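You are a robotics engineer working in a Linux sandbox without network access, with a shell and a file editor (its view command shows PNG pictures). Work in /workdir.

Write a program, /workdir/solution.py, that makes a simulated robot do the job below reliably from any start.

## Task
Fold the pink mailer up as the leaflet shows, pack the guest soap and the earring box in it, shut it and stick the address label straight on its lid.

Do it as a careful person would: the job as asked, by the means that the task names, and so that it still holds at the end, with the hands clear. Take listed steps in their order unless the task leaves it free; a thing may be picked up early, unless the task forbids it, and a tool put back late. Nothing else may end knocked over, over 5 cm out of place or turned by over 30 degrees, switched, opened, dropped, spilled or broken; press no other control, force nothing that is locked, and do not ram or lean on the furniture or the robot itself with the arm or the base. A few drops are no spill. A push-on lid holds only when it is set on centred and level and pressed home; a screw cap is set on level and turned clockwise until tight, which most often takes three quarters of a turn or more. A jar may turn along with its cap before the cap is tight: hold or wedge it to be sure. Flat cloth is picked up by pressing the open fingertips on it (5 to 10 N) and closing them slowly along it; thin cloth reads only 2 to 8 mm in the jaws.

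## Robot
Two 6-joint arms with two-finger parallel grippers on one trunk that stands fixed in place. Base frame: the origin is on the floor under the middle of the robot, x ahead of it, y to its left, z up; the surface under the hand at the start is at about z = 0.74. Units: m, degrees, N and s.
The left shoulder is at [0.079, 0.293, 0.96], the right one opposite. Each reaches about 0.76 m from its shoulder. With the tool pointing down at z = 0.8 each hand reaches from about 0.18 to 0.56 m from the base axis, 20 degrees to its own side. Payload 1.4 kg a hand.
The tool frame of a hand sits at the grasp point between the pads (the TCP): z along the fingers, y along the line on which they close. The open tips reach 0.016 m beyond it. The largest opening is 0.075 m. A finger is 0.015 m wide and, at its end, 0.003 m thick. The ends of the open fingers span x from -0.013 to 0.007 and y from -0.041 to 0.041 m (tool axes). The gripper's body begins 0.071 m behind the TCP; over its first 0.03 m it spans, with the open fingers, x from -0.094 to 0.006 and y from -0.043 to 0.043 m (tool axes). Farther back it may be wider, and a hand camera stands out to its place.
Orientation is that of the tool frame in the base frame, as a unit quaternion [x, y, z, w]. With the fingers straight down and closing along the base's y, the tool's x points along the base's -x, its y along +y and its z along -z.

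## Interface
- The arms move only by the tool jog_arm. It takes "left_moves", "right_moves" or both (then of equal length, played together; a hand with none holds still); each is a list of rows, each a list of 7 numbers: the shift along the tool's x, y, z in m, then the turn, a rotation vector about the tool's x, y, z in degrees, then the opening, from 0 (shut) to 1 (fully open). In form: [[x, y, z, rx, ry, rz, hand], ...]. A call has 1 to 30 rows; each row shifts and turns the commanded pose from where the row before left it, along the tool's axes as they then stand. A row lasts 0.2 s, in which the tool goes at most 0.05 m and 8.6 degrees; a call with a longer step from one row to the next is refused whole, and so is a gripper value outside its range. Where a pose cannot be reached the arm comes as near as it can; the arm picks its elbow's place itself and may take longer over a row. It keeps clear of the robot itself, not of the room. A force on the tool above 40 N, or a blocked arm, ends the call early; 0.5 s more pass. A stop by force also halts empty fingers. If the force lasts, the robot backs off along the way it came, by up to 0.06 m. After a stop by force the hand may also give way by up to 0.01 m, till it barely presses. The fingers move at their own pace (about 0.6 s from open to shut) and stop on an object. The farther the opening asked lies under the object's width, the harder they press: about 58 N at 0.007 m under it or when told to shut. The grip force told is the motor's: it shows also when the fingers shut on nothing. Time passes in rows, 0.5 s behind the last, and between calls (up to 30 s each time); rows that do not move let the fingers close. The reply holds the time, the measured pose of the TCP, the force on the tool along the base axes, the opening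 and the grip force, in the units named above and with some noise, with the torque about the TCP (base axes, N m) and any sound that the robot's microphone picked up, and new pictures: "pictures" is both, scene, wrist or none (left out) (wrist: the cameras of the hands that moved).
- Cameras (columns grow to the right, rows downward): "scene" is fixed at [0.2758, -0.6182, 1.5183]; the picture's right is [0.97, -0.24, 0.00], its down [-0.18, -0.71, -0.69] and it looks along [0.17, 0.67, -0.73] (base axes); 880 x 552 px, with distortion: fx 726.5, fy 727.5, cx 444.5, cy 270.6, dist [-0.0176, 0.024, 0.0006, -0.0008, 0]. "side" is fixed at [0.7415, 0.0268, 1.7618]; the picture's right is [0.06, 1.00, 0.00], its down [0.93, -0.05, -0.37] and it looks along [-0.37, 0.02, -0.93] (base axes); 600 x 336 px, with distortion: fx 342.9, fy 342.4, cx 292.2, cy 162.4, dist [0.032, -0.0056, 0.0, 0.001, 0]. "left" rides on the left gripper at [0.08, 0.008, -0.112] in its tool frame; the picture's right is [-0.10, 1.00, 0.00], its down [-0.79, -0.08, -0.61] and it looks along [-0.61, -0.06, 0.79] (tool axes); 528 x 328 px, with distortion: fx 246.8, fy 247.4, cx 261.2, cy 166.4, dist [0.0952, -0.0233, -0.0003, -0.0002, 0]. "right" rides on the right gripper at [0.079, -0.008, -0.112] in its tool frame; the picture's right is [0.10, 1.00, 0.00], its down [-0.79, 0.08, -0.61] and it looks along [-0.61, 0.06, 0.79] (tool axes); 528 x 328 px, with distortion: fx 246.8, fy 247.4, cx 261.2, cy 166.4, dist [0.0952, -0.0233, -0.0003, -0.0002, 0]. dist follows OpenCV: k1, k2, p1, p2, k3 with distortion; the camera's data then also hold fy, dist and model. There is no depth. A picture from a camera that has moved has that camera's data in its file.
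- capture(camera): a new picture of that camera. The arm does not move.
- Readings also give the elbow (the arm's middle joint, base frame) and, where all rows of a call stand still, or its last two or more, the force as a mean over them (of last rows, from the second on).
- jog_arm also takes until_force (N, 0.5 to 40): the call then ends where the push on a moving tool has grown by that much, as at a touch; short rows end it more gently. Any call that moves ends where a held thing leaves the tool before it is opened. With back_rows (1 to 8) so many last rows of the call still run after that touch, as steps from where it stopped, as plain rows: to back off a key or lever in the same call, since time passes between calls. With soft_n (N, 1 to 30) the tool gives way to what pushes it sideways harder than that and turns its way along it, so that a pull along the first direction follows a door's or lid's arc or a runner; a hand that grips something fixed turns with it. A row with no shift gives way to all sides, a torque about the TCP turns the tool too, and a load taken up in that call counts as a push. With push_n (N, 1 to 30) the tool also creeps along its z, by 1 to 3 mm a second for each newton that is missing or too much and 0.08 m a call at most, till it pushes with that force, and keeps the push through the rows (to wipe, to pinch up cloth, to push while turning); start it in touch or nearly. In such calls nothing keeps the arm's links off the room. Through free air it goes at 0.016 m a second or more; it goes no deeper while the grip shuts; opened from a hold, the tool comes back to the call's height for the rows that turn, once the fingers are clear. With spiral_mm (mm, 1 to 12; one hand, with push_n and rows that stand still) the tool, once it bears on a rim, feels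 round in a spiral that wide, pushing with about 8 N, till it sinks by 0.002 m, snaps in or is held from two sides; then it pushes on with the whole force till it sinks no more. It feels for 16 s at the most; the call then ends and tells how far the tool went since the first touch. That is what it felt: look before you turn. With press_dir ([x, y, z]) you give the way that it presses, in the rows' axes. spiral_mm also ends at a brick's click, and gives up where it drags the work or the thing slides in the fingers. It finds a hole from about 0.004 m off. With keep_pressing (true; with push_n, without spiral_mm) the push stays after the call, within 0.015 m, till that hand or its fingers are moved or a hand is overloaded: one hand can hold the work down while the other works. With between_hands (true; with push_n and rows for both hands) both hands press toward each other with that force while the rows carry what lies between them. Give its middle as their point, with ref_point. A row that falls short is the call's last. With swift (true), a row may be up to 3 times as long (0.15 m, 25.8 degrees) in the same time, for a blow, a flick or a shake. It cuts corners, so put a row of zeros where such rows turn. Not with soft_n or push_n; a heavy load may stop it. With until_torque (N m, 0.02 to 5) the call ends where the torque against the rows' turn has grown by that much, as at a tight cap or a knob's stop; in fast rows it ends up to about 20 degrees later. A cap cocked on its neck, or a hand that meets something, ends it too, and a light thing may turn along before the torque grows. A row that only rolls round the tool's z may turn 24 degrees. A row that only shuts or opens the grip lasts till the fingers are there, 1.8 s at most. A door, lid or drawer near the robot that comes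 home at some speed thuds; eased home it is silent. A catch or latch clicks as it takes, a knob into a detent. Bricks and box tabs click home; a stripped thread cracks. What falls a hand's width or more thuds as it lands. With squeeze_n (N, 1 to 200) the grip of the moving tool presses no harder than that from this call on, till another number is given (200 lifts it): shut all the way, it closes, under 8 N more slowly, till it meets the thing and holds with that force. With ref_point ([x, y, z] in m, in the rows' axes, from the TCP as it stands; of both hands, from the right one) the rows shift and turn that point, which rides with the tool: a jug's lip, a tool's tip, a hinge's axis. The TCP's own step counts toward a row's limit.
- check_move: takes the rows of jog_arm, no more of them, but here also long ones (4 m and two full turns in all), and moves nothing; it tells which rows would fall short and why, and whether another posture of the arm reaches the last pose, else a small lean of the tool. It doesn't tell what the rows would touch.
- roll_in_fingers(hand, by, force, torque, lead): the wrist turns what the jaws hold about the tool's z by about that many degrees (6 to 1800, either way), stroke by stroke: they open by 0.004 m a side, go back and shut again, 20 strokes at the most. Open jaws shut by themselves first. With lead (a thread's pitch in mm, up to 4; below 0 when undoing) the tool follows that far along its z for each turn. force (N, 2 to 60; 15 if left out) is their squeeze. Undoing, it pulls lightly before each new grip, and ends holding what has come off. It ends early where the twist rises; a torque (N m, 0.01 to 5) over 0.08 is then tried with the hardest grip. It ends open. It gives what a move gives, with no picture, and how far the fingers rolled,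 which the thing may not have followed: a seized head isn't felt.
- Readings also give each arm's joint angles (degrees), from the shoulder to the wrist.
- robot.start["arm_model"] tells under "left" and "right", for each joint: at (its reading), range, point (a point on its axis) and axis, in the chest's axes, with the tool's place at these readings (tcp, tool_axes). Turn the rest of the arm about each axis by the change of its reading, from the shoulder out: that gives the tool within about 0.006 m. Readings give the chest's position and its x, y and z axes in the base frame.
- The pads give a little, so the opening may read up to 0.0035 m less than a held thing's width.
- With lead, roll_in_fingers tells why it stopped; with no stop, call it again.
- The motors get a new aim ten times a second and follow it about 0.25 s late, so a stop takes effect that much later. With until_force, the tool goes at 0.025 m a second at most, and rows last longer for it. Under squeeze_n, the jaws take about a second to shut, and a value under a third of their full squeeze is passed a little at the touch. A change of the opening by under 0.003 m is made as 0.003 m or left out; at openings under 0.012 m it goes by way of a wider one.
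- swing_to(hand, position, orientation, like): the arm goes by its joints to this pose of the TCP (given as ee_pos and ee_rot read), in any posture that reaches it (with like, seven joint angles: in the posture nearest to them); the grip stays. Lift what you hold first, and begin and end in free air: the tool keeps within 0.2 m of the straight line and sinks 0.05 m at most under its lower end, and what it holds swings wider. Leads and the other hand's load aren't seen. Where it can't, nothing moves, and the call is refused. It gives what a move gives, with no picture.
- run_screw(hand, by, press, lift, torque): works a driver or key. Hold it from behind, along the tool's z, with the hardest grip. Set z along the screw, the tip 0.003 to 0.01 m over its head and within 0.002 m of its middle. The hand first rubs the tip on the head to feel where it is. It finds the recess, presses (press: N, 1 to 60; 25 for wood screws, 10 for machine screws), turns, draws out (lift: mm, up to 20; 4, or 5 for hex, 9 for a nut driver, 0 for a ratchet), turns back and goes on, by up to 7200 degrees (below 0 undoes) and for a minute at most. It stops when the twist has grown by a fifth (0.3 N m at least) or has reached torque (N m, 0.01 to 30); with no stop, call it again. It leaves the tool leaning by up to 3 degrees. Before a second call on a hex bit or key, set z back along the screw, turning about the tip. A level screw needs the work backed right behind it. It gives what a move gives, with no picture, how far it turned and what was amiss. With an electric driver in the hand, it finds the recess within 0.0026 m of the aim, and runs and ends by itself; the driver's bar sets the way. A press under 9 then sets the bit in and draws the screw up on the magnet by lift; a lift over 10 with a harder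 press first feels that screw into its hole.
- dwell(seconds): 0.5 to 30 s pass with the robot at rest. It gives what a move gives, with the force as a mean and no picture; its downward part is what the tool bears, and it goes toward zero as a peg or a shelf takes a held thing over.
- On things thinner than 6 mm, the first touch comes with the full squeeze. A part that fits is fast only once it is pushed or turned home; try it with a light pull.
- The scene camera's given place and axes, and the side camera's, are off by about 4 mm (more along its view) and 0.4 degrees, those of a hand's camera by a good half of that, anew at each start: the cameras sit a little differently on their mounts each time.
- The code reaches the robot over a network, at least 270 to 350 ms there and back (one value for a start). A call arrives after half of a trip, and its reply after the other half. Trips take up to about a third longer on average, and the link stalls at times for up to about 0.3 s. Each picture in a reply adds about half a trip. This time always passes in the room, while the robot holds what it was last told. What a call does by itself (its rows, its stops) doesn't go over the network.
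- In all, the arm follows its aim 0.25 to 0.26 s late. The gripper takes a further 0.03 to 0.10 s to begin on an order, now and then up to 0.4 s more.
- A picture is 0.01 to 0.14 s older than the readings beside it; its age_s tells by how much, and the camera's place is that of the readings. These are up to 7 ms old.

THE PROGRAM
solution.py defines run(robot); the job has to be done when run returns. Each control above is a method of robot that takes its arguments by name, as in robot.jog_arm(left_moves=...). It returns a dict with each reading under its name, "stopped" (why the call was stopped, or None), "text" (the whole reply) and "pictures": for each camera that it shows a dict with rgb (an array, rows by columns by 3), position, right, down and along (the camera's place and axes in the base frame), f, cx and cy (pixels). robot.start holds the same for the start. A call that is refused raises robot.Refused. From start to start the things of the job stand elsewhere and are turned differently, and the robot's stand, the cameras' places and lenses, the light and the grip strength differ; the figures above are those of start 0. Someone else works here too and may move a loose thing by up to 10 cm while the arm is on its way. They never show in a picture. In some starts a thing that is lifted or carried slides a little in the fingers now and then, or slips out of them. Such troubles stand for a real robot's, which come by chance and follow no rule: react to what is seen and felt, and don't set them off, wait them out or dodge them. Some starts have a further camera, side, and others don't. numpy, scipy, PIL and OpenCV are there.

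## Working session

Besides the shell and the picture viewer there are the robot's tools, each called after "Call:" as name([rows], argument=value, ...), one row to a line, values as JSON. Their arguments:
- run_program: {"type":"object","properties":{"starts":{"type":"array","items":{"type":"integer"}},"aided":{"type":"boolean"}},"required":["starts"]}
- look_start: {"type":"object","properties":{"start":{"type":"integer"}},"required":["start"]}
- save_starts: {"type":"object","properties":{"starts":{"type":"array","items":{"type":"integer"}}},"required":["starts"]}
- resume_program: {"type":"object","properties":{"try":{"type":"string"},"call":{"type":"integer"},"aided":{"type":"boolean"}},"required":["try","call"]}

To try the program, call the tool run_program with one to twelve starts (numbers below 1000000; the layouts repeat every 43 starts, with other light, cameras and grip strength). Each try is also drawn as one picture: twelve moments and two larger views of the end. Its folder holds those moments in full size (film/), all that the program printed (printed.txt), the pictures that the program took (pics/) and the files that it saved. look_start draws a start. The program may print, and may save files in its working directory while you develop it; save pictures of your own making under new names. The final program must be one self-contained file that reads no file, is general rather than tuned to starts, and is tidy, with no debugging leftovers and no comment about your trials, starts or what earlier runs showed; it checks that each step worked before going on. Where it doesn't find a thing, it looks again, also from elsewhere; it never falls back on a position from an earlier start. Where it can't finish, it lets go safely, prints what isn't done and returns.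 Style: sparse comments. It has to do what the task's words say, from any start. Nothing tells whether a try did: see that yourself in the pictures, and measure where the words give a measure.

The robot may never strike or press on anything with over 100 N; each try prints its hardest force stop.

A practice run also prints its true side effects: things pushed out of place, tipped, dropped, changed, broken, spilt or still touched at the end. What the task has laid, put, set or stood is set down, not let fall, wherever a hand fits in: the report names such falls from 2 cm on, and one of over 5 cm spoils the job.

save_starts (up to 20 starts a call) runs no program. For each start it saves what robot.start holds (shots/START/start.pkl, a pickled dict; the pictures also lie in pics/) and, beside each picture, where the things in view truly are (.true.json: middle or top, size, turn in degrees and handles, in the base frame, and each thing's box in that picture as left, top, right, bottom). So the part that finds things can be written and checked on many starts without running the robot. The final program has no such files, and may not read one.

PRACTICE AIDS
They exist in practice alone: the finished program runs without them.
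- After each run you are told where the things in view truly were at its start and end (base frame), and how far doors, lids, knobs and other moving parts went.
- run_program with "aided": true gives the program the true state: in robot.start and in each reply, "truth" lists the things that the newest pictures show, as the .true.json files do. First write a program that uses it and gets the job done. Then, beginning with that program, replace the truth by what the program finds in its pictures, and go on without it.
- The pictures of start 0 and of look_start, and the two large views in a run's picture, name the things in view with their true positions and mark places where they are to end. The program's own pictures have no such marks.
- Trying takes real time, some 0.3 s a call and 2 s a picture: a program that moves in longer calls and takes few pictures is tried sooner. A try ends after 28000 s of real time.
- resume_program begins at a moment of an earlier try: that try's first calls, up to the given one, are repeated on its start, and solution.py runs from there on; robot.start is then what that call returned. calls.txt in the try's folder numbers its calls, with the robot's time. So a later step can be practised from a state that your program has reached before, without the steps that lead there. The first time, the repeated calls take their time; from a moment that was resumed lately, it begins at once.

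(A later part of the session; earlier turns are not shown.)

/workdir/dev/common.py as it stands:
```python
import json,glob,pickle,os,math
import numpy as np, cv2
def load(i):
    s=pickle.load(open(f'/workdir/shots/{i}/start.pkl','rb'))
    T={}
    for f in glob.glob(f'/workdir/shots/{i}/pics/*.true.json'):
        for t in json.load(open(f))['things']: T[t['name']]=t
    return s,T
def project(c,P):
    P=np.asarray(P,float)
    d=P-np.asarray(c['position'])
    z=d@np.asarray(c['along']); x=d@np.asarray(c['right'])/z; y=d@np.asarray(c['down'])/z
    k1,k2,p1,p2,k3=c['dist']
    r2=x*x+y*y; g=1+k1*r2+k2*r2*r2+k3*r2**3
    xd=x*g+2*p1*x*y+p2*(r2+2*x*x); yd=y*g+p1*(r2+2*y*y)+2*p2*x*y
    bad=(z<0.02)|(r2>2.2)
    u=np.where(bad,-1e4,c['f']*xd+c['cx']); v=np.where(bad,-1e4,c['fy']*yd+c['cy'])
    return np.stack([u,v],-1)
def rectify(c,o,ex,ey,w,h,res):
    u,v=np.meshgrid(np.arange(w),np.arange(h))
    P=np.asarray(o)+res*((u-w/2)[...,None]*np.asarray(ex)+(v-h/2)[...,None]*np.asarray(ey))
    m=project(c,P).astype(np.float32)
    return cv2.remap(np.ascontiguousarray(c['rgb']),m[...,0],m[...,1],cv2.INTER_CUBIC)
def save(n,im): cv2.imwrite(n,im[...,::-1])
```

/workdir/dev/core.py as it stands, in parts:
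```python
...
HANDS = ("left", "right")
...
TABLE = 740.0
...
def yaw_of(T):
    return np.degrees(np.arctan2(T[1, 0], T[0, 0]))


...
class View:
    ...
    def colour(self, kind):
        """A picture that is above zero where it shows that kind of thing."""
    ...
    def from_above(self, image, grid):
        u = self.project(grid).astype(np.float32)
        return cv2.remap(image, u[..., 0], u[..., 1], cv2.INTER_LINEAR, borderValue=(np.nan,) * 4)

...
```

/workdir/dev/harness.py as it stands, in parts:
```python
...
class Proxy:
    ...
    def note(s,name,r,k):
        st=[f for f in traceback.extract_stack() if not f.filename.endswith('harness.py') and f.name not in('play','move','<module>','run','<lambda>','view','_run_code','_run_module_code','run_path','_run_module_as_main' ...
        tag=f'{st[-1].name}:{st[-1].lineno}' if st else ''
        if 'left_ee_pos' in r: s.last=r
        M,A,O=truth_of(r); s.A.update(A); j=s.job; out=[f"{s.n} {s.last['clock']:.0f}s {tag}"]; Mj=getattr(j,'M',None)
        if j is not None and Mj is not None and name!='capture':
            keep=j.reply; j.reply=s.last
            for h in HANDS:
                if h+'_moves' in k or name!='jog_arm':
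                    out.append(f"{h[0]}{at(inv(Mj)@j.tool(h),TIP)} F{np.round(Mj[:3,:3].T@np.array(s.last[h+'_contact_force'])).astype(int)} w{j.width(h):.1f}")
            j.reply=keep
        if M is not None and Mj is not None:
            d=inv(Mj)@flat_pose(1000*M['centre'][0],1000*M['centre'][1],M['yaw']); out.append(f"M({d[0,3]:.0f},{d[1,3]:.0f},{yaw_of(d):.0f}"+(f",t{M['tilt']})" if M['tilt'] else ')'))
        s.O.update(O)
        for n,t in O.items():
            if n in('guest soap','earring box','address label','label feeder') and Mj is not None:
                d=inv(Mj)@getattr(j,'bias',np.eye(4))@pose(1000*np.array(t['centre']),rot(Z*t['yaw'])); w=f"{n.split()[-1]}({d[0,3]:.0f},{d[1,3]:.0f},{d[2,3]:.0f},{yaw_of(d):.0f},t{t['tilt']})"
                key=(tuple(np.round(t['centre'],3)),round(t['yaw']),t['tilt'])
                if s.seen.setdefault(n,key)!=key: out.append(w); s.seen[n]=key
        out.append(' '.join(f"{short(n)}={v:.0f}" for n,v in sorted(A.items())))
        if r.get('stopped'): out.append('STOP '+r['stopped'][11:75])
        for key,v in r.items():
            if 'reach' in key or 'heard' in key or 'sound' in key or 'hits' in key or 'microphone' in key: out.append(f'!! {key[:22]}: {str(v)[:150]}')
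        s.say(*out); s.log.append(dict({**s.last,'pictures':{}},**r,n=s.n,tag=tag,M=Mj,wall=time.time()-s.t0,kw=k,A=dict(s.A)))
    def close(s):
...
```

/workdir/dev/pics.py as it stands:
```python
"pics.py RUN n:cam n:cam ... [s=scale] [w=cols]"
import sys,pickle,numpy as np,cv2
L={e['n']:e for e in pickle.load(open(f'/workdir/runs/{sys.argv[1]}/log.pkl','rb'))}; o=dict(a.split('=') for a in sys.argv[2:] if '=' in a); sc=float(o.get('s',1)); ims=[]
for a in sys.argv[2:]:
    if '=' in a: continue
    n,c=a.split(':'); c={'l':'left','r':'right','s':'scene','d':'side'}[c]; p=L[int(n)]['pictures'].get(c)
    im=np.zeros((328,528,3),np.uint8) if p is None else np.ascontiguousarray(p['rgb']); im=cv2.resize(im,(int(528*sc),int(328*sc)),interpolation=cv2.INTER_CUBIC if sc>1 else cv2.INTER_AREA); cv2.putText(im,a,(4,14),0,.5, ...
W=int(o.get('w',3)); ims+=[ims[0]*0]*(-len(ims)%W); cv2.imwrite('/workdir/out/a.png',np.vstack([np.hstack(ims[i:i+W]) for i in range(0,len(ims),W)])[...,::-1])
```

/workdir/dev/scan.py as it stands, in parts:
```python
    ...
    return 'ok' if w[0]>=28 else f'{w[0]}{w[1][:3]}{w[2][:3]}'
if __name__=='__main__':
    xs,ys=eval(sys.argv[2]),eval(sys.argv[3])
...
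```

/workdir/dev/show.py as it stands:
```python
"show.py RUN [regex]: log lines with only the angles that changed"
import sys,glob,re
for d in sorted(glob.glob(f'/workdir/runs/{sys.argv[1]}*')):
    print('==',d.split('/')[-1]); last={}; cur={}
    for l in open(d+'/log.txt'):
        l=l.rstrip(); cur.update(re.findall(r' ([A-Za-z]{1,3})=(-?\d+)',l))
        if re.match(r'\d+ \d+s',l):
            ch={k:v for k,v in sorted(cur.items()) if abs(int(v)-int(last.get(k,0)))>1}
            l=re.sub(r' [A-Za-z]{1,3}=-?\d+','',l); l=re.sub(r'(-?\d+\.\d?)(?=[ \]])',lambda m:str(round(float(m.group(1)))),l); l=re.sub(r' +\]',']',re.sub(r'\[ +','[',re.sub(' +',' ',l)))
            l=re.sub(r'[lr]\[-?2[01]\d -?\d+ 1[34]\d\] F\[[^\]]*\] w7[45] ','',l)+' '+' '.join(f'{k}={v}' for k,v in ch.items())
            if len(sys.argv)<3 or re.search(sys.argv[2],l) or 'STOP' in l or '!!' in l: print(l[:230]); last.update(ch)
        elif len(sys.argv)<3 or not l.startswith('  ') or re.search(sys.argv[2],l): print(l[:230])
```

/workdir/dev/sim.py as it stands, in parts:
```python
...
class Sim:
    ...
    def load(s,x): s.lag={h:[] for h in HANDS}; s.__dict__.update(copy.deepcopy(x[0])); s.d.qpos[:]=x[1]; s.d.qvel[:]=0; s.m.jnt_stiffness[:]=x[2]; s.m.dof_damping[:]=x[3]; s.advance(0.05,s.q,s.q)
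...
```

```bash
cd /workdir && for s in 112 94 122 93; do echo "== $s"; python3 dev/show.py 055_start$s | head -48 | cut -c1-190; done
```

```text
== 112
== 055_start112
1 3s calibrate:182 l[137 110 170] F[0 9 -2] w75 r[-168 -38 169] F[-2 3 -2] w75 M(4,3,-0) 
2 6s calibrate:182 l[180 34 113] F[-1 5 0] w75 r[-140 -122 112] F[-3 5 1] w75 M(5,-8,0) 
3 10s calibrate:182 l[62 143 108] F[1 -5 0] w75 r[-158 35 109] F[1 -3 -1] w75 M(3,-9,0) 
4 14s calibrate:182 l[150 84 101] F[-1 1 2] w75 r[-163 -66 97] F[1 -1 0] w75 M(5,-9,-0) 
5 14s locate:15 M(8,-10,-0) 
6 18s survey:850 l[224 270 229] F[0 -1 -3] w75 r[-226 51 227] F[1 -2 0] w75 M(8,-10,-0) 
7 21s survey:850 l[252 210 230] F[2 -5 2] w75 r[-196 -4 230] F[3 -4 2] w75 M(8,-10,-0) 
   leaflet [756.9  68.3] -102
8 24s clear:224 l[169 125 143] F[0 5 -1] w75 M(8,-10,-0) 
9 24s locate:15 M(8,-10,-0) 
10 28s take:694 l[329 79 47] F[0 1 3] w75 M(8,-10,-0) 
11 30s take:700 l[328 79 10] F[0 2 2] w75 M(8,-10,-0) 
12 34s take:702 l[329 79 8] F[1 -1 2] w49 M(8,-10,-0) box(326,87,9,-58,t0) 
13 36s take:703 l[328 79 34] F[0 -3 -3] w49 M(8,-10,-0) box(325,88,33,-58,t0) 
14 39s put:711 l[329 228 8] F[-2 -1 2] w49 M(8,-10,-0) box(329,235,10,-83,t1) 
15 41s put:712 l[331 227 8] F[-3 4 2] w59 M(8,-10,-0) box(329,235,9,-83,t0) 
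16 42s park:733 l[332 224 50] F[-1 0 -2] w59 M(8,-10,-0) 
17 45s clear:224 l[167 125 140] F[1 5 -1] w75 M(8,-10,-0) 
18 45s locate:15 M(8,-10,-0) 
19 50s slide:798 l[41 241 2] F[0 1 4] w0 r[-48 -77 2] F[2 -1 5] w0 M(8,-10,-0) T=-3
20 57s slide:805 l[250 6 3] F[-1 8 0] w0 r[-46 138 4] F[-6 -2 12] w0 M(30,115,-35,t6) 
21 60s slide:805 l[236 -34 2] F[-2 10 1] w0 r[-46 138 4] F[-5 -1 10] w0 M(30,115,-35,t6) 
TROUBLE a pose is out of reach ['bring_blank:836', 'slide:808', 'to:69', 'joints_for:335']
22 63s clear:224 l[168 126 139] F[1 -6 0] w75 M(30,115,-35) T=-1
23 63s locate:15 M(30,115,-35) 
24 67s take:694 l[197 263 42] F[0 1 2] w75 M(13,-3,-0) 
25 69s take:700 l[193 262 7] F[-1 1 1] w75 M(13,-3,-0) 
26 73s take:702 l[192 261 7] F[-1 0 2] w49 M(13,-3,-0) 
27 74s take:703 l[194 261 34] F[2 -1 -3] w49 M(13,-3,-0) box(191,266,35,-48,t0) 
28 77s put:711 l[239 236 8] F[-2 1 1] w49 M(13,-3,-0) box(236,243,10,-49,t0) 
29 80s put:712 l[240 236 8] F[-4 2 2] w59 M(13,-3,-0) box(236,243,9,-49,t0) 
30 81s park:733 l[241 236 52] F[0 0 -2] w59 M(13,-3,-0) 
31 84s clear:224 l[66 201 142] F[2 -4 0] w75 r[-135 -164 141] F[3 0 0] w74 M(13,-3,-0) 
32 84s locate:15 M(13,-3,-0) 
33 88s slide:798 l[103 164 2] F[-4 3 8] w0 r[-52 -79 3] F[-1 0 13] w0 M(13,-3,-0) 
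34 93s slide:805 l[201 -5 2] F[1 -1 2] w0 r[-94 -6 2] F[1 0 2] w0 M(-130,162,132,t100) !! heard: thud 
35 95s slide:809 l[199 -4 38] F[0 1 -2] w0 r[-92 -6 40] F[1 -1 -3] w0 M(-130,163,131,t101) 
36 98s clear:224 l[-113 175 141] F[4 0 0] w75 r[48 -203 141] F[4 2 0] w75 M(-220,-0,-178,t101) 
37 98s locate:15 M(-220,-0,-178,t102) 
TROUBLE the blank is out of reach ['bring_blank:835']
38 101s clear:224 l[58 -178 162] F[-1 0 1] w75 r[-88 183 145] F[-1 -3 0] w75 M(-9,-8,-0,t102) !! left hand out of reach: row 5 (row 5: the arm would meet the robot's body; short by 0.015 m a
r(); j.arrange(); say(f'arranged for {j.work[:2,3]} {yaw_of(j.work):.0f}')
                                                                                ~~~~~~~~~^^
  File "/workdir/dev/job.py", line 882, in arrange
    self.until(ready, self.bring_blank, tries=7)
    ~~~~~~~~~~^^^^^^^^^^^^^^^^^^^^^^^^^^^^^^^^^^
  File "/workdir/dev/job.py", line 868, in until
== 94
== 055_start94
1 2s calibrate:182 l[162 -57 171] F[0 0 1] w75 r[-155 64 169] F[0 -4 1] w75 M(9,-5,1) 
2 6s calibrate:182 l[129 -138 111] F[0 0 1] w75 r[-201 -16 112] F[1 0 1] w75 M(-2,-12,1) 
3 10s calibrate:182 l[130 16 110] F[-2 -2 0] w75 r[-99 103 108] F[-1 -1 -1] w75 M(-3,-16,0) 
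4 14s calibrate:182 l[145 -84 101] F[0 -1 2] w75 r[-180 39 99] F[-1 0 2] w75 M(-5,-15,0) 
5 14s locate:15 M(-6,-19,0) 
6 18s survey:850 l[286 -92 228] F[0 1 -1] w75 r[-188 86 229] F[1 4 -2] w75 M(-6,-19,0) 
7 21s survey:850 l[260 -150 228] F[-1 -3 2] w75 r[-207 24 229] F[-2 -4 2] w75 M(-6,-19,0) 
   leaflet [630.2 -64.2] -84
8 24s clear:224 r[-181 106 142] F[-1 0 1] w75 M(-6,-19,0) 
9 24s locate:15 M(-6,-19,0) 
10 28s take:694 l[178 -165 44] F[0 -1 2] w75 M(-6,-19,0) 
11 30s take:700 l[178 -165 9] F[-1 0 2] w75 M(-6,-19,0) 
12 34s take:702 l[178 -165 9] F[0 0 4] w45 M(-6,-19,0) soap(185,-168,9,-11,t0) 
13 36s take:703 l[178 -165 34] F[0 0 -4] w45 M(-6,-19,0) soap(185,-168,33,-11,t0) 
14 40s put:711 l[324 -196 8] F[1 1 7] w45 M(-6,-19,0) soap(326,-188,9,49,t1) 
15 42s put:712 l[324 -197 7] F[0 2 3] w55 M(-6,-19,0) soap(326,-188,9,49,t0) 
16 44s park:733 l[324 -198 49] F[0 0 -2] w55 M(-6,-19,0) 
17 46s clear:224 r[-181 106 141] F[0 0 1] w75 M(-6,-19,0) 
18 46s locate:15 M(-6,-19,0) 
19 51s slide:798 l[113 -75 2] F[0 0 7] w0 r[-109 80 4] F[-1 1 11] w0 M(-6,-19,0) 
20 55s slide:805 l[129 39 3] F[2 -3 11] w0 r[-117 -52 3] F[-1 7 6] w0 M(-4,-25,40) 
21 57s slide:809 l[129 38 40] F[0 0 -3] w0 r[-118 -52 40] F[-1 0 -3] w0 M(-4,-25,40) 
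22 60s clear:224 l[87 -188 139] F[-4 1 1] w75 r[-16 210 142] F[-3 -2 0] w75 M(-25,-6,-14) 
23 60s locate:15 M(-25,-6,-14) 
24 65s slide:798 l[51 -80 2] F[4 -1 10] w0 r[-102 164 3] F[3 3 14] w0 M(-16,-11,0) 
25 69s slide:805 l[95 -10 3] F[0 -5 12] w0 r[-190 4 1] F[2 7 4] w0 M(-4,23,19) 
26 72s slide:809 l[95 -11 37] F[0 1 -2] w0 r[-192 2 38] F[-2 -3 -2] w0 M(-4,23,19) 
27 75s clear:224 l[-45 -204 143] F[-2 2 0] w74 r[113 174 139] F[-4 0 0] w75 M(10,22,-32) 
28 75s locate:15 M(10,22,-32) 
29 80s slide:798 l[-186 0 4] F[2 -1 8] w0 r[-36 233 2] F[6 2 30] w0 M(-19,-5,0) 
30 82s slide:805 l[-189 2 7] F[8 -5 1] w0 r[-38 233 4] F[2 1 25] w1 M(-20,-6,0) STOP row 3 (right hand): the force on the tool passed its limit at 45 
TROUBLE stopped in row 3 (right hand): the force on the tool passed its limit at 45 N (the readings are from after the ['bring_blank:836', 'slide:805', 'run:195', 'play:591']
31 86s clear:224 l[80 -195 143] F[-2 1 -1] w74 r[0 209 136] F[-2 0 -2] w75 M(-20,-6,0) 
32 87s settle:599 l[76 -197 141] F[-1 1 2] w74 r[0 209 136] F[-2 1 -1] w75 M(-20,-6,0) 
33 88s settle:599 l[74 -198 140] F[1 0 -1] w74 r[-3 208 139] F[0 1 -2] w75 M(-20,-6,0) 
34 88s locate:15 M(-20,-6,0) 
35 88s locate:15 M(-20,-6,0) 
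36 88s locate:15 M(-20,-6,0) 
37 94s slide:798 l[-185 0 3] F[-2 1 12] w0 r[-37 236 3] F[6 1 30] w0 M(-19,-5,0) 
38 95s slide:805 l[-190 -2 6] F[7 -4 1] w0 r[-39 234 4] F[1 0 22] w1 M(-19,-5,0) STOP row 3 (right hand): the force on the tool passed its limit at 47 
TROUBLE stopped in row 3 (right hand): the force on the tool passed its limit at 47 N (the readings are from after the ['bring_blank:836', 'slide:805', 'run:195', 'play:591']
39 99s clear:224 l[82 -192 143] F[-2 2 1] w75 r[1 209 136] F[0 1 -1] w75 M(-19,-5,0) 
40 101s settle:599 l[82 -192 143] F[1 0 -1] w75 r[1 209 136] F[-1 0 0] w75 M(-19,-5,0) 
41 102s settle:599 l[82 -192 143] F[0 0 0] w75 r[-3 208 140] F[3 2 -1] w75 M(-19,-5,0) 
42 102s locate:15 M(-19,-5,0) 
43 102s locate:15 M(-19,-5,0) 
44 102s locate:15 M(-19,-5,0) 
== 122
== 055_start122
1 3s calibrate:182 l[169 72 171] F[-2 -2 2] w75 r[-172 62 171] F[-1 5 -1] w75 M(-7,-2,0) 
2 6s calibrate:182 l[184 -10 112] F[1 8 0] w75 r[-171 -18 112] F[2 -1 0] w75 M(-2,-4,0) 
3 10s calibrate:182 l[126 140 108] F[-1 -5 -2] w75 r[-119 134 108] F[1 -5 -1] w75 M(-1,-3,0) 
4 14s calibrate:182 l[182 52 101] F[-1 -1 1] w75 r[-168 44 98] F[0 -1 -1] w75 M(1,-4,0) 
5 14s locate:15 M(4,-6,0) 
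6 18s survey:850 l[302 217 229] F[0 1 -3] w75 r[-201 205 229] F[1 0 -2] w75 M(4,-6,0) 
7 21s survey:850 l[300 151 230] F[0 -3 2] w75 r[-197 140 230] F[0 -3 3] w75 M(4,-6,0) 
   leaflet [750.5  42.3] -99
8 24s clear:224 M(4,-6,0) 
9 24s locate:15 M(4,-6,0) 
10 27s take:694 l[362 120 45] F[0 1 3] w75 M(4,-6,0) 
11 29s take:700 l[361 120 9] F[0 1 2] w75 M(4,-6,0) 
12 34s take:702 l[361 119 8] F[-1 -3 3] w45 M(4,-6,0) soap(370,121,9,-156,t0) 
13 35s take:703 l[361 120 35] F[1 -1 -3] w45 M(4,-6,0) soap(370,123,35,-156,t0) 
14 39s put:711 l[377 134 8] F[0 1 3] w45 M(4,-6,0) soap(380,143,10,-109,t1) 
15 41s put:712 l[378 133 8] F[-1 -1 0] w54 M(4,-6,0) soap(380,143,9,-109,t0) 
16 43s park:733 l[378 131 51] F[0 0 -3] w54 M(4,-6,0) 
17 46s clear:224 M(4,-6,0) 
18 46s locate:15 M(4,-6,0) 
19 50s slide:798 l[43 243 5] F[2 4 19] w0 r[-111 -72 3] F[-2 9 7] w0 M(4,-6,0) 
20 57s slide:805 l[276 40 7] F[0 5 2] w0 r[-10 203 6] F[-5 0 9] w0 M(81,115,-53) 
21 61s slide:805 l[219 -78 5] F[2 9 1] w0 r[28 215 7] F[-7 1 13] w0 M(108,119,-56) 
22 63s slide:809 l[218 -81 43] F[1 3 -1] w0 r[28 213 41] F[0 0 -3] w0 M(108,119,-56) 
23 67s clear:224 l[-137 160 140] F[5 2 0] w75 r[75 -196 142] F[-3 -4 0] w75 M(-63,40,63) 
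24 67s locate:15 M(-63,40,63) 
25 70s take:694 l[147 232 46] F[-1 0 2] w75 M(7,-0,0) 
26 72s take:700 l[144 232 9] F[0 1 2] w75 M(7,-0,0) 
27 77s take:702 l[144 231 8] F[3 -2 -1] w45 M(7,-0,0) soap(141,237,9,-53,t0) 
28 79s take:703 l[144 231 34] F[1 0 -3] w45 M(7,-0,0) soap(141,237,36,-53,t0) 
29 81s put:711 l[165 262 9] F[0 0 1] w45 M(7,-0,0) soap(162,267,10,-52,t0) 
30 84s put:712 l[167 261 9] F[-4 1 2] w54 M(7,-0,0) soap(162,267,9,-52,t0) 
31 85s park:733 l[168 261 51] F[0 0 -3] w54 M(7,-0,0) 
32 88s clear:224 l[82 192 141] F[2 -2 0] w75 r[-143 -154 141] F[0 0 -1] w75 M(7,-0,0) 
33 88s locate:15 M(7,-0,0) 
34 92s slide:798 l[34 241 0] F[-8 6 31] w0 r[49 -79 6] F[3 1 9] w0 M(7,-0,0) 
35 94s slide:805 l[35 239 2] F[-3 4 25] w0 r[52 -78 8] F[-8 0 1] w0 M(7,-0,0) STOP row 3 (left hand): the force on the tool passed its limit at 56 
TROUBLE stopped in row 3 (left hand): the force on the tool passed its limit at 56 N (the readings are from after the  ['bring_blank:836', 'slide:805', 'run:195', 'play:591']
36 97s clear:224 l[81 193 139] F[-1 0 0] w75 r[-145 -152 143] F[5 1 0] w75 M(7,-0,0) 
37 99s settle:599 l[82 192 141] F[-1 2 -2] w75 r[-146 -152 142] F[6 0 0] w75 M(7,-0,0) 
38 100s settle:599 l[81 192 141] F[-1 1 -2] w75 r[-144 -154 141] F[5 0 -1] w75 M(7,-0,0) 
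39 100s locate:15 M(7,-0,0) 
40 100s locate:15 M(7,-0,0) 
41 100s locate:15 M(7,-0,0) 
42 105s slide:798 l[34 242 1] F[-9 6 29] w0 r[49 -78 6] F[-9 0 10] w0 M(7,-0,0) 
43 107s slide:805 l[36 241 2] F[-5 1 24] w0 r[52 -78 8] F[-9 -2 2] w0 M(7,-1,0) STOP row 3 (left hand): the force on the tool passed its limit at 62 
TROUBLE stopped in row 3 (left hand): the force on the tool passed its limit at 62 N (the readings are from after the  ['bring_blank:836', 'slide:805', 'run:195', 'play:591']
44 110s clear:224 l[79 192 138] F[-3 3 -1] w75 r[-146 -151 143] F[3 -1 0] w75 M(7,-1,0) 
== 93
== 055_start93
1 2s calibrate:182 l[140 -105 170] F[5 2 -1] w75 r[-77 158 172] F[-1 -1 0] w75 M(-1,1,0) 
2 6s calibrate:182 l[84 -164 112] F[-1 1 1] w75 r[-142 107 113] F[2 2 0] w75 M(-0,-4,1) 
3 10s calibrate:182 l[165 -26 109] F[-3 -2 0] w75 r[7 162 109] F[-4 -3 0] w75 M(-1,-3,1) 
4 14s calibrate:182 l[131 -121 100] F[-2 -1 0] w75 r[-96 144 100] F[0 1 2] w75 M(-1,-3,1) 
5 14s locate:15 M(-1,-7,2) 
6 18s survey:850 l[239 -90 229] F[0 0 -2] w75 r[-87 292 230] F[1 -1 -2] w75 M(-1,-7,2) 
7 20s survey:850 l[188 -132 232] F[-3 -1 2] w75 r[-136 247 229] F[-2 -3 2] w75 M(-1,-7,2) 
   leaflet [714.1   3.9] -87
8 23s clear:224 l[162 -134 141] F[3 1 -1] w75 r[-107 180 141] F[1 3 0] w75 M(-1,-7,2) 
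9 23s locate:15 M(-1,-7,2) 
10 28s take:694 l[207 -145 46] F[0 0 2] w75 M(-1,-7,2) 
11 30s take:700 l[208 -146 10] F[0 0 2] w75 M(-1,-7,2) 
12 35s take:702 l[209 -145 8] F[-2 -1 0] w45 M(-1,-7,2) soap(209,-138,9,-107,t0) 
13 37s take:703 l[208 -147 35] F[0 1 -3] w45 M(-1,-7,2) soap(209,-140,36,-107,t0) 
14 40s put:711 l[247 -227 8] F[1 1 7] w45 M(-1,-7,2) soap(255,-228,9,-159,t0) 
15 43s put:712 l[246 -230 8] F[2 3 2] w55 M(-1,-7,2) 
16 44s park:733 l[244 -231 52] F[0 0 -3] w55 M(-1,-7,2) 
17 47s clear:224 l[162 -132 139] F[0 0 -2] w74 r[-107 179 141] F[1 1 0] w75 M(-1,-7,2) 
18 47s locate:15 M(-1,-7,2) 
19 50s take:694 l[131 -208 44] F[0 1 2] w74 M(-1,-7,2) 
20 52s take:700 l[131 -209 9] F[0 0 2] w74 M(-1,-7,2) 
21 56s take:702 l[130 -209 8] F[2 1 2] w49 M(-1,-7,2) box(136,-215,9,-112,t0) 
22 58s take:703 l[131 -208 34] F[0 -1 -4] w49 M(-1,-7,2) box(137,-215,34,-113,t0) 
23 62s put:711 l[147 -267 9] F[1 2 4] w49 M(-1,-7,2) box(152,-267,9,-70,t1) 
24 64s put:712 l[146 -268 8] F[4 3 2] w59 M(-1,-7,2) box(152,-267,9,-70,t0) 
25 66s park:733 l[144 -269 49] F[-1 -1 -2] w59 M(-1,-7,2) 
26 68s clear:224 l[166 -134 141] F[-4 -3 0] w75 r[-107 179 141] F[0 1 0] w75 M(-1,-7,2) 
27 68s locate:15 M(-1,-7,2) 
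28 72s slide:798 l[-53 -78 13] F[7 3 0] w0 r[51 237 19] F[0 0 2] w0 M(-1,-7,2) !! right hand out of reac: row 10 (row 10: the arm would meet the robot's body; short by 0.006 m and 0 degrees)
TROUBLE row 10 (row 10: the arm would meet the robot's body; short by 0.006 m and 0.0 degrees) ['bring_blank:836', 'slide:798', 'run:195', 'play:591']
29 76s clear:224 l[162 -134 138] F[-4 -2 0] w75 r[-110 178 144] F[2 5 -1] w75 M(-1,-7,2) 
30 77s settle:599 l[162 -133 140] F[-3 -3 1] w75 r[-110 178 144] F[1 2 -1] w75 M(-1,-7,2) 
31 78s settle:599 l[162 -132 140] F[-4 -2 0] w75 r[-108 179 142] F[1 2 1] w75 M(-1,-7,2) 
32 78s locate:15 M(-1,-7,2) 
33 78s locate:15 M(-1,-7,2) 
34 78s locate:15 M(-1,-7,2) 
35 83s slide:798 l[-50 -79 23] F[9 3 1] w0 r[51 242 20] F[1 -1 2] w0 M(-1,-7,2) !! right hand out of reac: row 9 (row 9: the arm would meet the robot's body; short by 0.003 m and 0 degrees) 
TROUBLE row 9 (row 9: the arm would meet the robot's body; short by 0.003 m and 0.0 degrees) ['bring_blank:836', 'slide:798', 'run:195', 'play:591']
36 86s clear:224 l[164 -132 130] F[-3 -3 -1] w75 r[-107 175 146] F[2 4 -1] w75 M(-1,-7,2) 
37 88s settle:599 l[164 -132 130] F[-1 -1 0] w75 r[-107 175 146] F[3 4 -1] w75 M(-1,-7,2) 
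38 89s settle:599 l[164 -132 130] F[-1 -1 0] w75 r[-107 179 142] F[2 4 0] w75 M(-1,-7,2) 
39 89s locate:15 M(-1,-7,2) 
40 89s locate:15 M(-1,-7,2) 
41 89s locate:15 M(-1,-7,2) 
42 94s slide:798 l[-49 -76 8] F[8 2 5] w0 r[50 238 9] F[1 0 2] w0 M(-1,-7,2) !! right hand out of reac: row 11 (row 11: the arm would meet the robot's body; short by 0.003 m and 0 degrees) 
TROUBLE row 11 (row 11: the arm would meet the robot's body; short by 0.003 m and 0.0 degrees) ['bring_blank:836', 'slide:798', 'run:195', 'play:591']
43 97s clear:224 l[162 -134 135] F[-1 0 -1] w75 r[-109 179 143] F[2 4 -1] w75 M(-1,-7,2) 
```

```bash
cd /workdir && ls runs | tail -30; ls runs/055_start112 runs/055_start112/film; cat shots/26/pics/*scene.true.json | head -60
```

```text
049_start4
050_start4
051_start13
052_start4
053_start4
054_start43
054_start44
054_start46
054_start47
054_start51
054_start56
054_start61
054_start63
054_start64
054_start68
054_start69
054_start76
055_start101
055_start105
055_start107
055_start112
055_start116
055_start119
055_start122
055_start87
055_start89
055_start93
055_start94
055_start96
zz
runs/055_start112:
calls.txt
film
film.png
log.pkl
log.txt
pics
printed.txt
solution.py
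states.pkl

runs/055_start112/film:
00_0s.png
01_14s.png
02_18s.png
03_24s.png
04_36s.png
05_46s.png
06_57s.png
07_64s.png
08_74s.png
09_84s.png
10_98s.png
11_101s.png
{"time_s": 0.0, "things": [{"name": "pink mailer", "centre": [0.469, -0.067, 0.741], "size": [0.186, 0.103, 0.003], "yaw": 64.0, "tilt": 0, "foot_top_z": [0.74, 0.743], "box": [439, 271, 532, 349]}, {"name": "guest soap", "centre": [0.632, 0.288, 0.749], "size": [0.07, 0.045, 0.018], "yaw": -138.0, "tilt": 0, "foot_top_z": [0.74, 0.758], "box": [342, 438, 399, 492]}, {"name": "pink mailer inside", "top": [0.466, -0.065, 0.743], "size": [0.142, 0.076], "yaw": 64.0}, {"name": "earring box", "centre": [0.535, 0.263, 0.749], "size": [0.05, 0.05, 0.018], "yaw": 6.0, "tilt": 0, "foot_top_z": [0.74, 0.758], "box": [421, 436, 457, 472]}, {"name": "address label", "centre": [0.416, -0.362, 0.815], "size": [0.09, 0.066, 0.0], "yaw": -65.0, "tilt": 0, "foot_top_z": [0.815, 0.816], "box": [493, 178, 532, 205]}, {"name": "pink mailer left back ear", "centre": [0.348, -0.133, 0.741], "handles": [[0.344, -0.15, 0.741]], "moves": "turns", "axis": [-0.9, 0.43, 0.0], "pivot": [0.356, -0.112, 0.741], "now": 0.0, "shut_open": [90.0, 0.0], "box": [532, 276, 562, 298]}, {"name": "pink mailer left lid wing", "centre": [0.277, -0.09, 0.741], "handles": [[0.259, -0.105, 0.741]], "moves": "turns", "axis": [-0.9, 0.43, 0.0], "pivot": [0.289, -0.071, 0.741], "now": -0.0, "shut_open": [90.0, 0.0], "box": [560, 293, 605, 318]}, {"name": "pink mailer back wall", "centre": [0.395, -0.031, 0.741], "moves": "turns", "axis": [0.43, 0.9, 0.0], "pivot": [0.423, -0.044, 0.741], "now": -0.0, "shut_open": [90.0, 0.0], "box": [490, 288, 560, 360]}, {"name": "pink mailer lid", "centre": [0.323, 0.004, 0.741], "moves": "turns", "axis": [0.43, 0.9,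 0.0], "pivot": [0.368, -0.018, 0.741], "now": -0.0, "shut_open": [90.0, 0.0], "box": [523, 301, 609, 380]}, {"name": "pink mailer left outer wall", "centre": [0.415, -0.178, 0.741], "moves": "turns", "axis": [-0.9, 0.43, 0.0], "pivot": [0.429, -0.151, 0.741], "now": -0.0, "shut_open": [90.0, 0.0], "box": [485, 254, 544, 287]}, {"name": "pink mailer left wall top", "centre": [0.401, -0.209, 0.741], "moves": "turns", "axis": [-0.9, 0.43, 0.0], "pivot": [0.402, -0.206, 0.741], "now": 0.0, "shut_open": [90.0, 0.0], "box": [500, 253, 543, 269]}, {"name": "pink mailer left inner wall", "centre": [0.386, -0.238, 0.741], "handles": [[0.377, -0.259, 0.741]], "moves": "turns", "axis": [-0.9, 0.43, 0.0], "pivot": [0.399, -0.212, 0.741], "now": 0.0, "shut_open": [90.0, 0.0], "box": [500, 239, 553, 268]}, {"name": "pink mailer tuck flap", "centre": [0.254, 0.037, 0.741], "handles": [[0.237, 0.046, 0.741]], "moves": "turns", "axis": [0.43, 0.9, 0.0], "pivot": [0.278, 0.026, 0.741], "now": -0.0, "shut_open": [90.0, 0.0], "box": [579, 321, 634, 387]}, {"name": "pink mailer left front ear", "centre": [0.493, -0.203, 0.741], "handles": [[0.482, -0.217, 0.741]], "moves": "turns", "axis": [-0.9, 0.43, 0.0], "pivot": [0.505, -0.184, 0.741], "now": -0.0, "shut_open": [90.0, 0.0], "box": [459, 252, 492, 271]}, {"name": "pink mailer right lid wing", "centre": [0.368, 0.098, 0.741], "handles": [[0.369, 0.122, 0.741]], "moves": "turns", "axis": [0.9, -0.43, 0.0], "pivot": [0.36, 0.077, 0.741], "now": 0.0, "shut_open": [90.0, 0.0], "box": [523, 357, 573, 395]}, {"name": "pink mailer right back ear", "centre": [0.445, 0.07, 0.741], "handles": [[0.456, 0.083, 0.741]], "moves": "turns", "axis": [0.9, -0.43, 0.0], "pivot": [0.434, 0.05, 0.741], "now": 0.0, "shut_open": [90.0, 0.0], "box": [481, 347,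 520, 375]}]}
```

```bash
cd /workdir && python3 dev/pics.py 055_start94 28:s 29:r 29:l 35:s 36:s 28:r && cp out/a.png out/b.png; python3 dev/pics.py 055_start112 5:s 9:s 18:s 23:s 32:s 37:s; python3 - <<'E'
import sys,pickle; sys.path.insert(0,'/workdir/dev')
from harness import *
for run,ns in (('055_start94',(19,24,29,30)),('055_start122',(19,34,35)),('055_start112',(19,20,33,34)),('055_start93',(28,))):
    L={e['n']:e for e in pickle.load(open(f'/workdir/runs/{run}/log.pkl','rb'))}
    for n in ns:
        e=L[n]; print(run,n,'M',e['M'][:2,3],round(yaw_of(e['M'])),*[(np.round(1000*np.array(e[h+'_ee_pos'])),np.round(e[h+'_joint angles']),np.round(e[h+'_contact_force'])) for h in HANDS])
E
```

```text
055_start94 19 M [326.6 -46.2] 111 (array([372.,  77., 763.]), array([ 36.,  36.,   0., 110.,  23.,  79., -52.]), array([-0.,  0.,  7.])) (array([ 307., -170.,  763.]), array([ 30.,  20.,   0., 137.,  14.,  80., -59.]), array([-1., -2., 11.]))
055_start94 24 M [331.7 -42.2] 151 (array([341.,  42., 762.]), array([ 43.,  35.,   0., 110.,  22.,  80., -46.]), array([-3.,  3., 10.])) (array([ 360., -234.,  762.]), array([ 14.,  24.,   0., 130.,  19.,  79., -74.]), array([-4., -2., 14.]))
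055_start94 29 M [304.5 -65. ] 170 (array([ 498., -104.,  769.]), array([ 43.,  68.,   0.,  48.,  36.,  80., -46.]), array([-2.,  1.,  8.])) (array([ 315., -308.,  763.]), array([ -4.,  11.,   0., 152.,   5.,  72., -92.]), array([-6., -1., 30.]))
055_start94 30 M [304.5 -65. ] 170 (array([ 502., -106.,  773.]), array([ 42.,  68.,   0.,  49.,  34.,  78., -46.]), array([-7.,  6.,  1.])) (array([ 318., -308.,  765.]), array([ -3.,  12.,   0., 149.,   8.,  73., -91.]), array([-2., -0., 25.]))
055_start122 19 M [521.6 -55. ] 89 (array([284.,  -5., 761.]), array([ 57.,  34.,   0., 113.,  17.,  89., -34.]), array([-4.,  2., 19.])) (array([ 594., -166.,  760.]), array([ 15.,  70.,   0.,  46.,  54.,  79., -72.]), array([-9., -2.,  7.]))
055_start122 34 M [399.2  52.7] 33 (array([301., 281., 756.]), array([  5.,  11.,   0., 156.,  -2.,  75., -85.]), array([-10.,   1.,  31.])) (array([484.,  16., 762.]), array([ 38.,  73.,   0.,  37.,  62.,  81., -50.]), array([ 2.,  2., 10.]))
055_start122 35 M [399.2  52.7] 33 (array([304., 280., 758.]), array([  5.,  11.,   0., 155.,   0.,  75., -84.]), array([-5.,  1., 25.])) (array([486.,  18., 764.]), array([ 37.,  72.,   0.,  40.,  60.,  80., -50.]), array([-7., -5.,  1.]))
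055_start112 19 M [456.5 -70.2] 64 (array([270.,  68., 760.]), array([ 51.,  24.,   0., 131.,  11.,  86., -42.]), array([-1.,  0.,  4.])) (array([ 517., -142.,  762.]), array([ 20.,  56.,   0.,  71.,  46.,  80., -66.]), array([2., 1., 5.]))
055_start112 20 M [456.5 -70.2] 64 (array([572., 161., 762.]), array([ 16.,  61.,   0.,  63.,  44.,  79., -78.]), array([-8.,  2.,  0.])) (array([319., -41., 763.]), array([ 46.,  33.,   0., 114.,  21.,  83., -40.]), array([-0., -6., 12.]))
055_start112 33 M [353.4   3.7] 29 (array([380., 199., 760.]), array([ 20.,  30.,   0., 121.,  24.,  80., -73.]), array([-5.,  1.,  8.])) (array([355., -82., 762.]), array([ 38.,  34.,   0., 112.,  24.,  81., -48.]), array([-1., -1., 13.]))
055_start112 34 M [353.4   3.7] 29 (array([544.,  99., 760.]), array([ 24.,  63.,   0.,  58.,  49.,  79., -71.]), array([ 2., -1.,  2.])) (array([281., -38., 760.]), array([ 49.,  30.,   0., 120.,  17.,  80., -37.]), array([1., 0., 2.]))
055_start93 28 M [433.8  28.2] 139 (array([528.,  67., 765.]), array([ 27.,  73.,   0.,  37.,  65.,  80., -59.]), array([-8.,  3.,  0.])) (array([ 243., -112.,  777.]), array([ 50.,   8.,   0., 151.,  -1.,  86., -41.]), array([0., 0., 2.]))
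```

View /workdir/out/a.png

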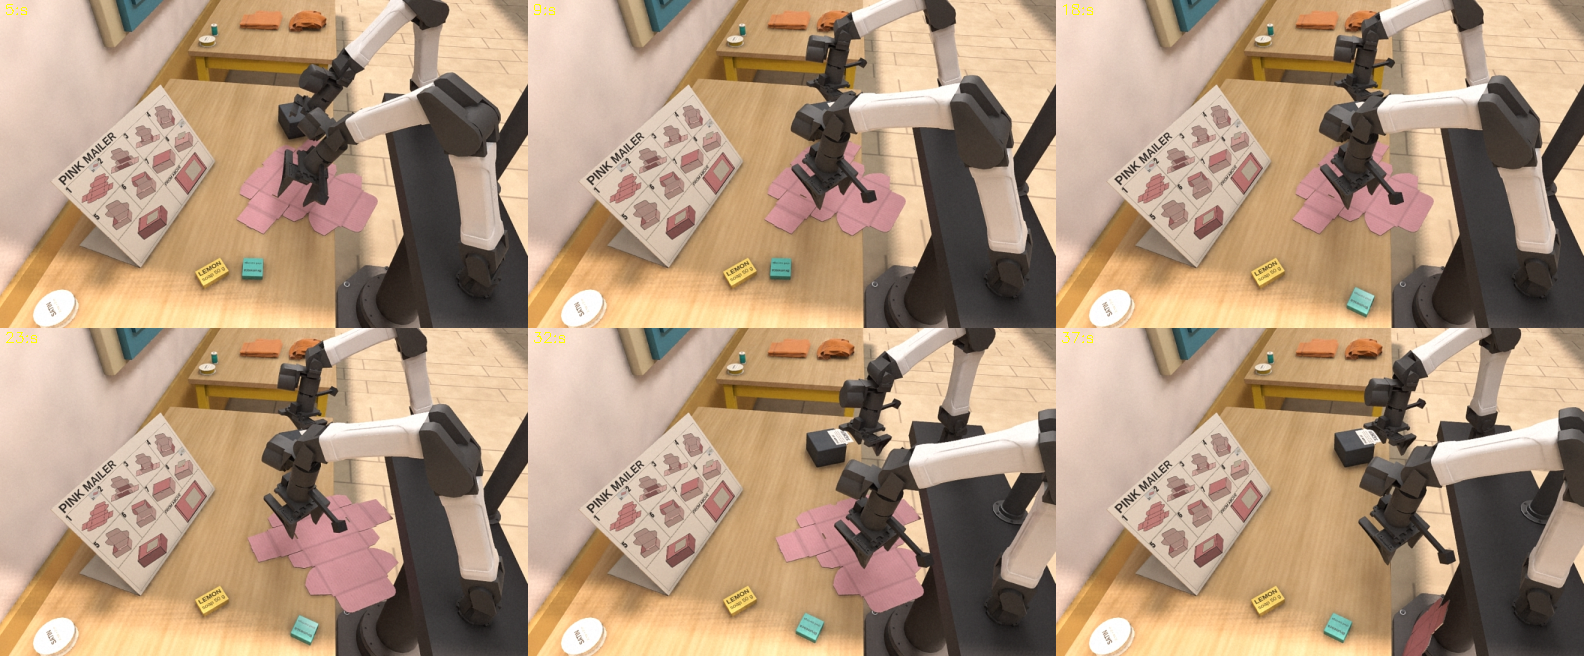

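```bash
cd /workdir && cat > /tmp/edge.py <<'E'
import sys; sys.path.insert(0,'/workdir/dev')
from harness import *
ims=[]
for k in range(43):
    s,T=common.load(k); v=View(s['pictures']['scene'])
    gx,gy=np.meshgrid(np.arange(600,-601,-6.),np.arange(900,50,-6.)); g=np.stack([gy,gx,gx*0+740],-1)
    im=np.nan_to_num(v.from_above(v.rgb.astype(np.float32),g)).astype(np.uint8).copy()
    for x in (200,300): r=int((900-x)/6); im[r,:8]=(255,0,0); im[r,-8:]=(255,0,0); im[r,96:104]=(255,0,0)
    cv2.putText(im,str(k),(2,12),0,.45,(0,0,255),1); ims.append(np.pad(im,((1,1),(1,1),(0,0))))
ims+=[ims[0]*0]*5
cv2.imwrite('/workdir/out/a.png',np.vstack([np.hstack(ims[i:i+8]) for i in range(0,48,8)])[...,::-1])
E
python3 /tmp/edge.py
```

```text
(no output)
```

View /workdir/out/a.png

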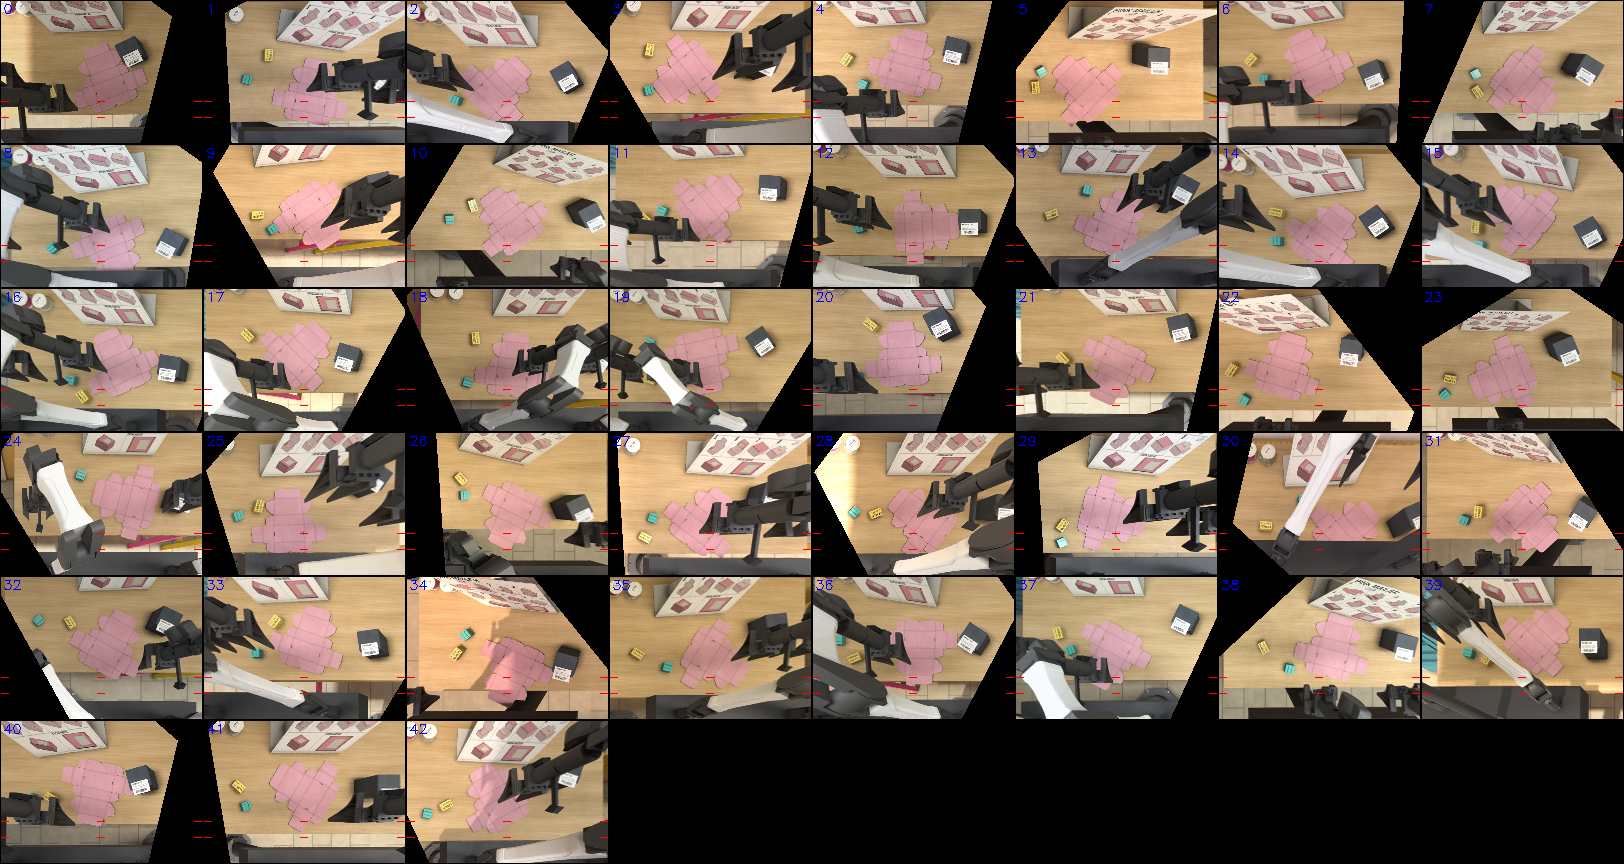

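```bash
cd /workdir && cat > /tmp/edge2.py <<'E'
import sys; sys.path.insert(0,'/workdir/dev')
from harness import *
def table_edge(views):
    x = np.arange(480, 119, -5.0)
    gx, gy = np.meshgrid(x, np.arange(-420, 421, 6.0))
    grid = np.stack([gx, gy, np.full_like(gx, TABLE)], -1)
    votes = np.zeros(len(x))
    for view in views:
        pink, red, light, card = (view.from_above(image, grid) for image in (view.pink, view.red, view.light, view.colour("card")))
        bare = (light > view.dark) & (card < 0)
        sure = bare & (gx > 370) & (pink < -0.15) & (red>0)
        if sure.sum() > 100:
            wood = np.hypot(pink - np.median(pink[sure]), red - np.median(red[sure])) < 0.09
            votes += (bare * np.where(wood, 1, -0.6) - 0.04).sum(0)
    return x[np.cumsum(votes).argmax()]
if __name__=='__main__':
  ims=[];out=[]
  for k in range(43):
    s,T=common.load(k); v=View(s['pictures']['scene'])
    e=table_edge([v]); e2=table_edge([View(s['pictures'][c]) for c in('scene','left','right')])
    gx,gy=np.meshgrid(np.arange(600,-601,-6.),np.arange(480,50,-4.)); g=np.stack([gy,gx,gx*0+740],-1)
    im=np.nan_to_num(v.from_above(v.rgb.astype(np.float32),g)).astype(np.uint8).copy()
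    r=int((480-e)/4); im[r,::3]=(255,0,0); r=int((480-e2)/4); im[r,1::6]=(0,0,255)
    cv2.putText(im,str(k),(2,12),0,.45,(0,0,255),1); ims.append(np.pad(im,((1,1),(1,1),(0,0))))
    out.append(f"{k}:{e:.0f}/{e2:.0f}({1000*T['pink mailer']['centre'][0]-e:.0f})")
  print(*out)
  ims+=[ims[0]*0]*5
  cv2.imwrite('/workdir/out/a.png',np.vstack([np.hstack(ims[i:i+8]) for i in range(0,48,8)])[...,::-1])
E
python3 /tmp/edge2.py
```

```text
0:225/225(161) 1:185/185(100) 2:185/190(157) 3:190/225(315) 4:280/270(188) 5:185/185(153) 6:285/275(175) 7:235/235(204) 8:170/170(176) 9:330/325(191) 10:275/275(133) 11:330/320(173) 12:240/240(158) 13:240/235(111) 14:195/195(102) 15:225/225(221) 16:190/190(212) 17:285/275(184) 18:240/240(121) 19:225/230(319) 20:275/280(163) 21:290/280(178) 22:180/180(199) 23:195/195(199) 24:290/280(181) 25:190/190(102) 26:330/330(139) 27:180/180(144) 28:185/185(159) 29:185/185(230) 30:255/255(22) 31:270/270(168) 32:330/330(111) 33:285/280(169) 34:220/220(182) 35:200/200(241) 36:245/275(283) 37:280/280(207) 38:240/240(166) 39:225/240(267) 40:285/285(255) 41:225/225(229) 42:185/190(193)
```

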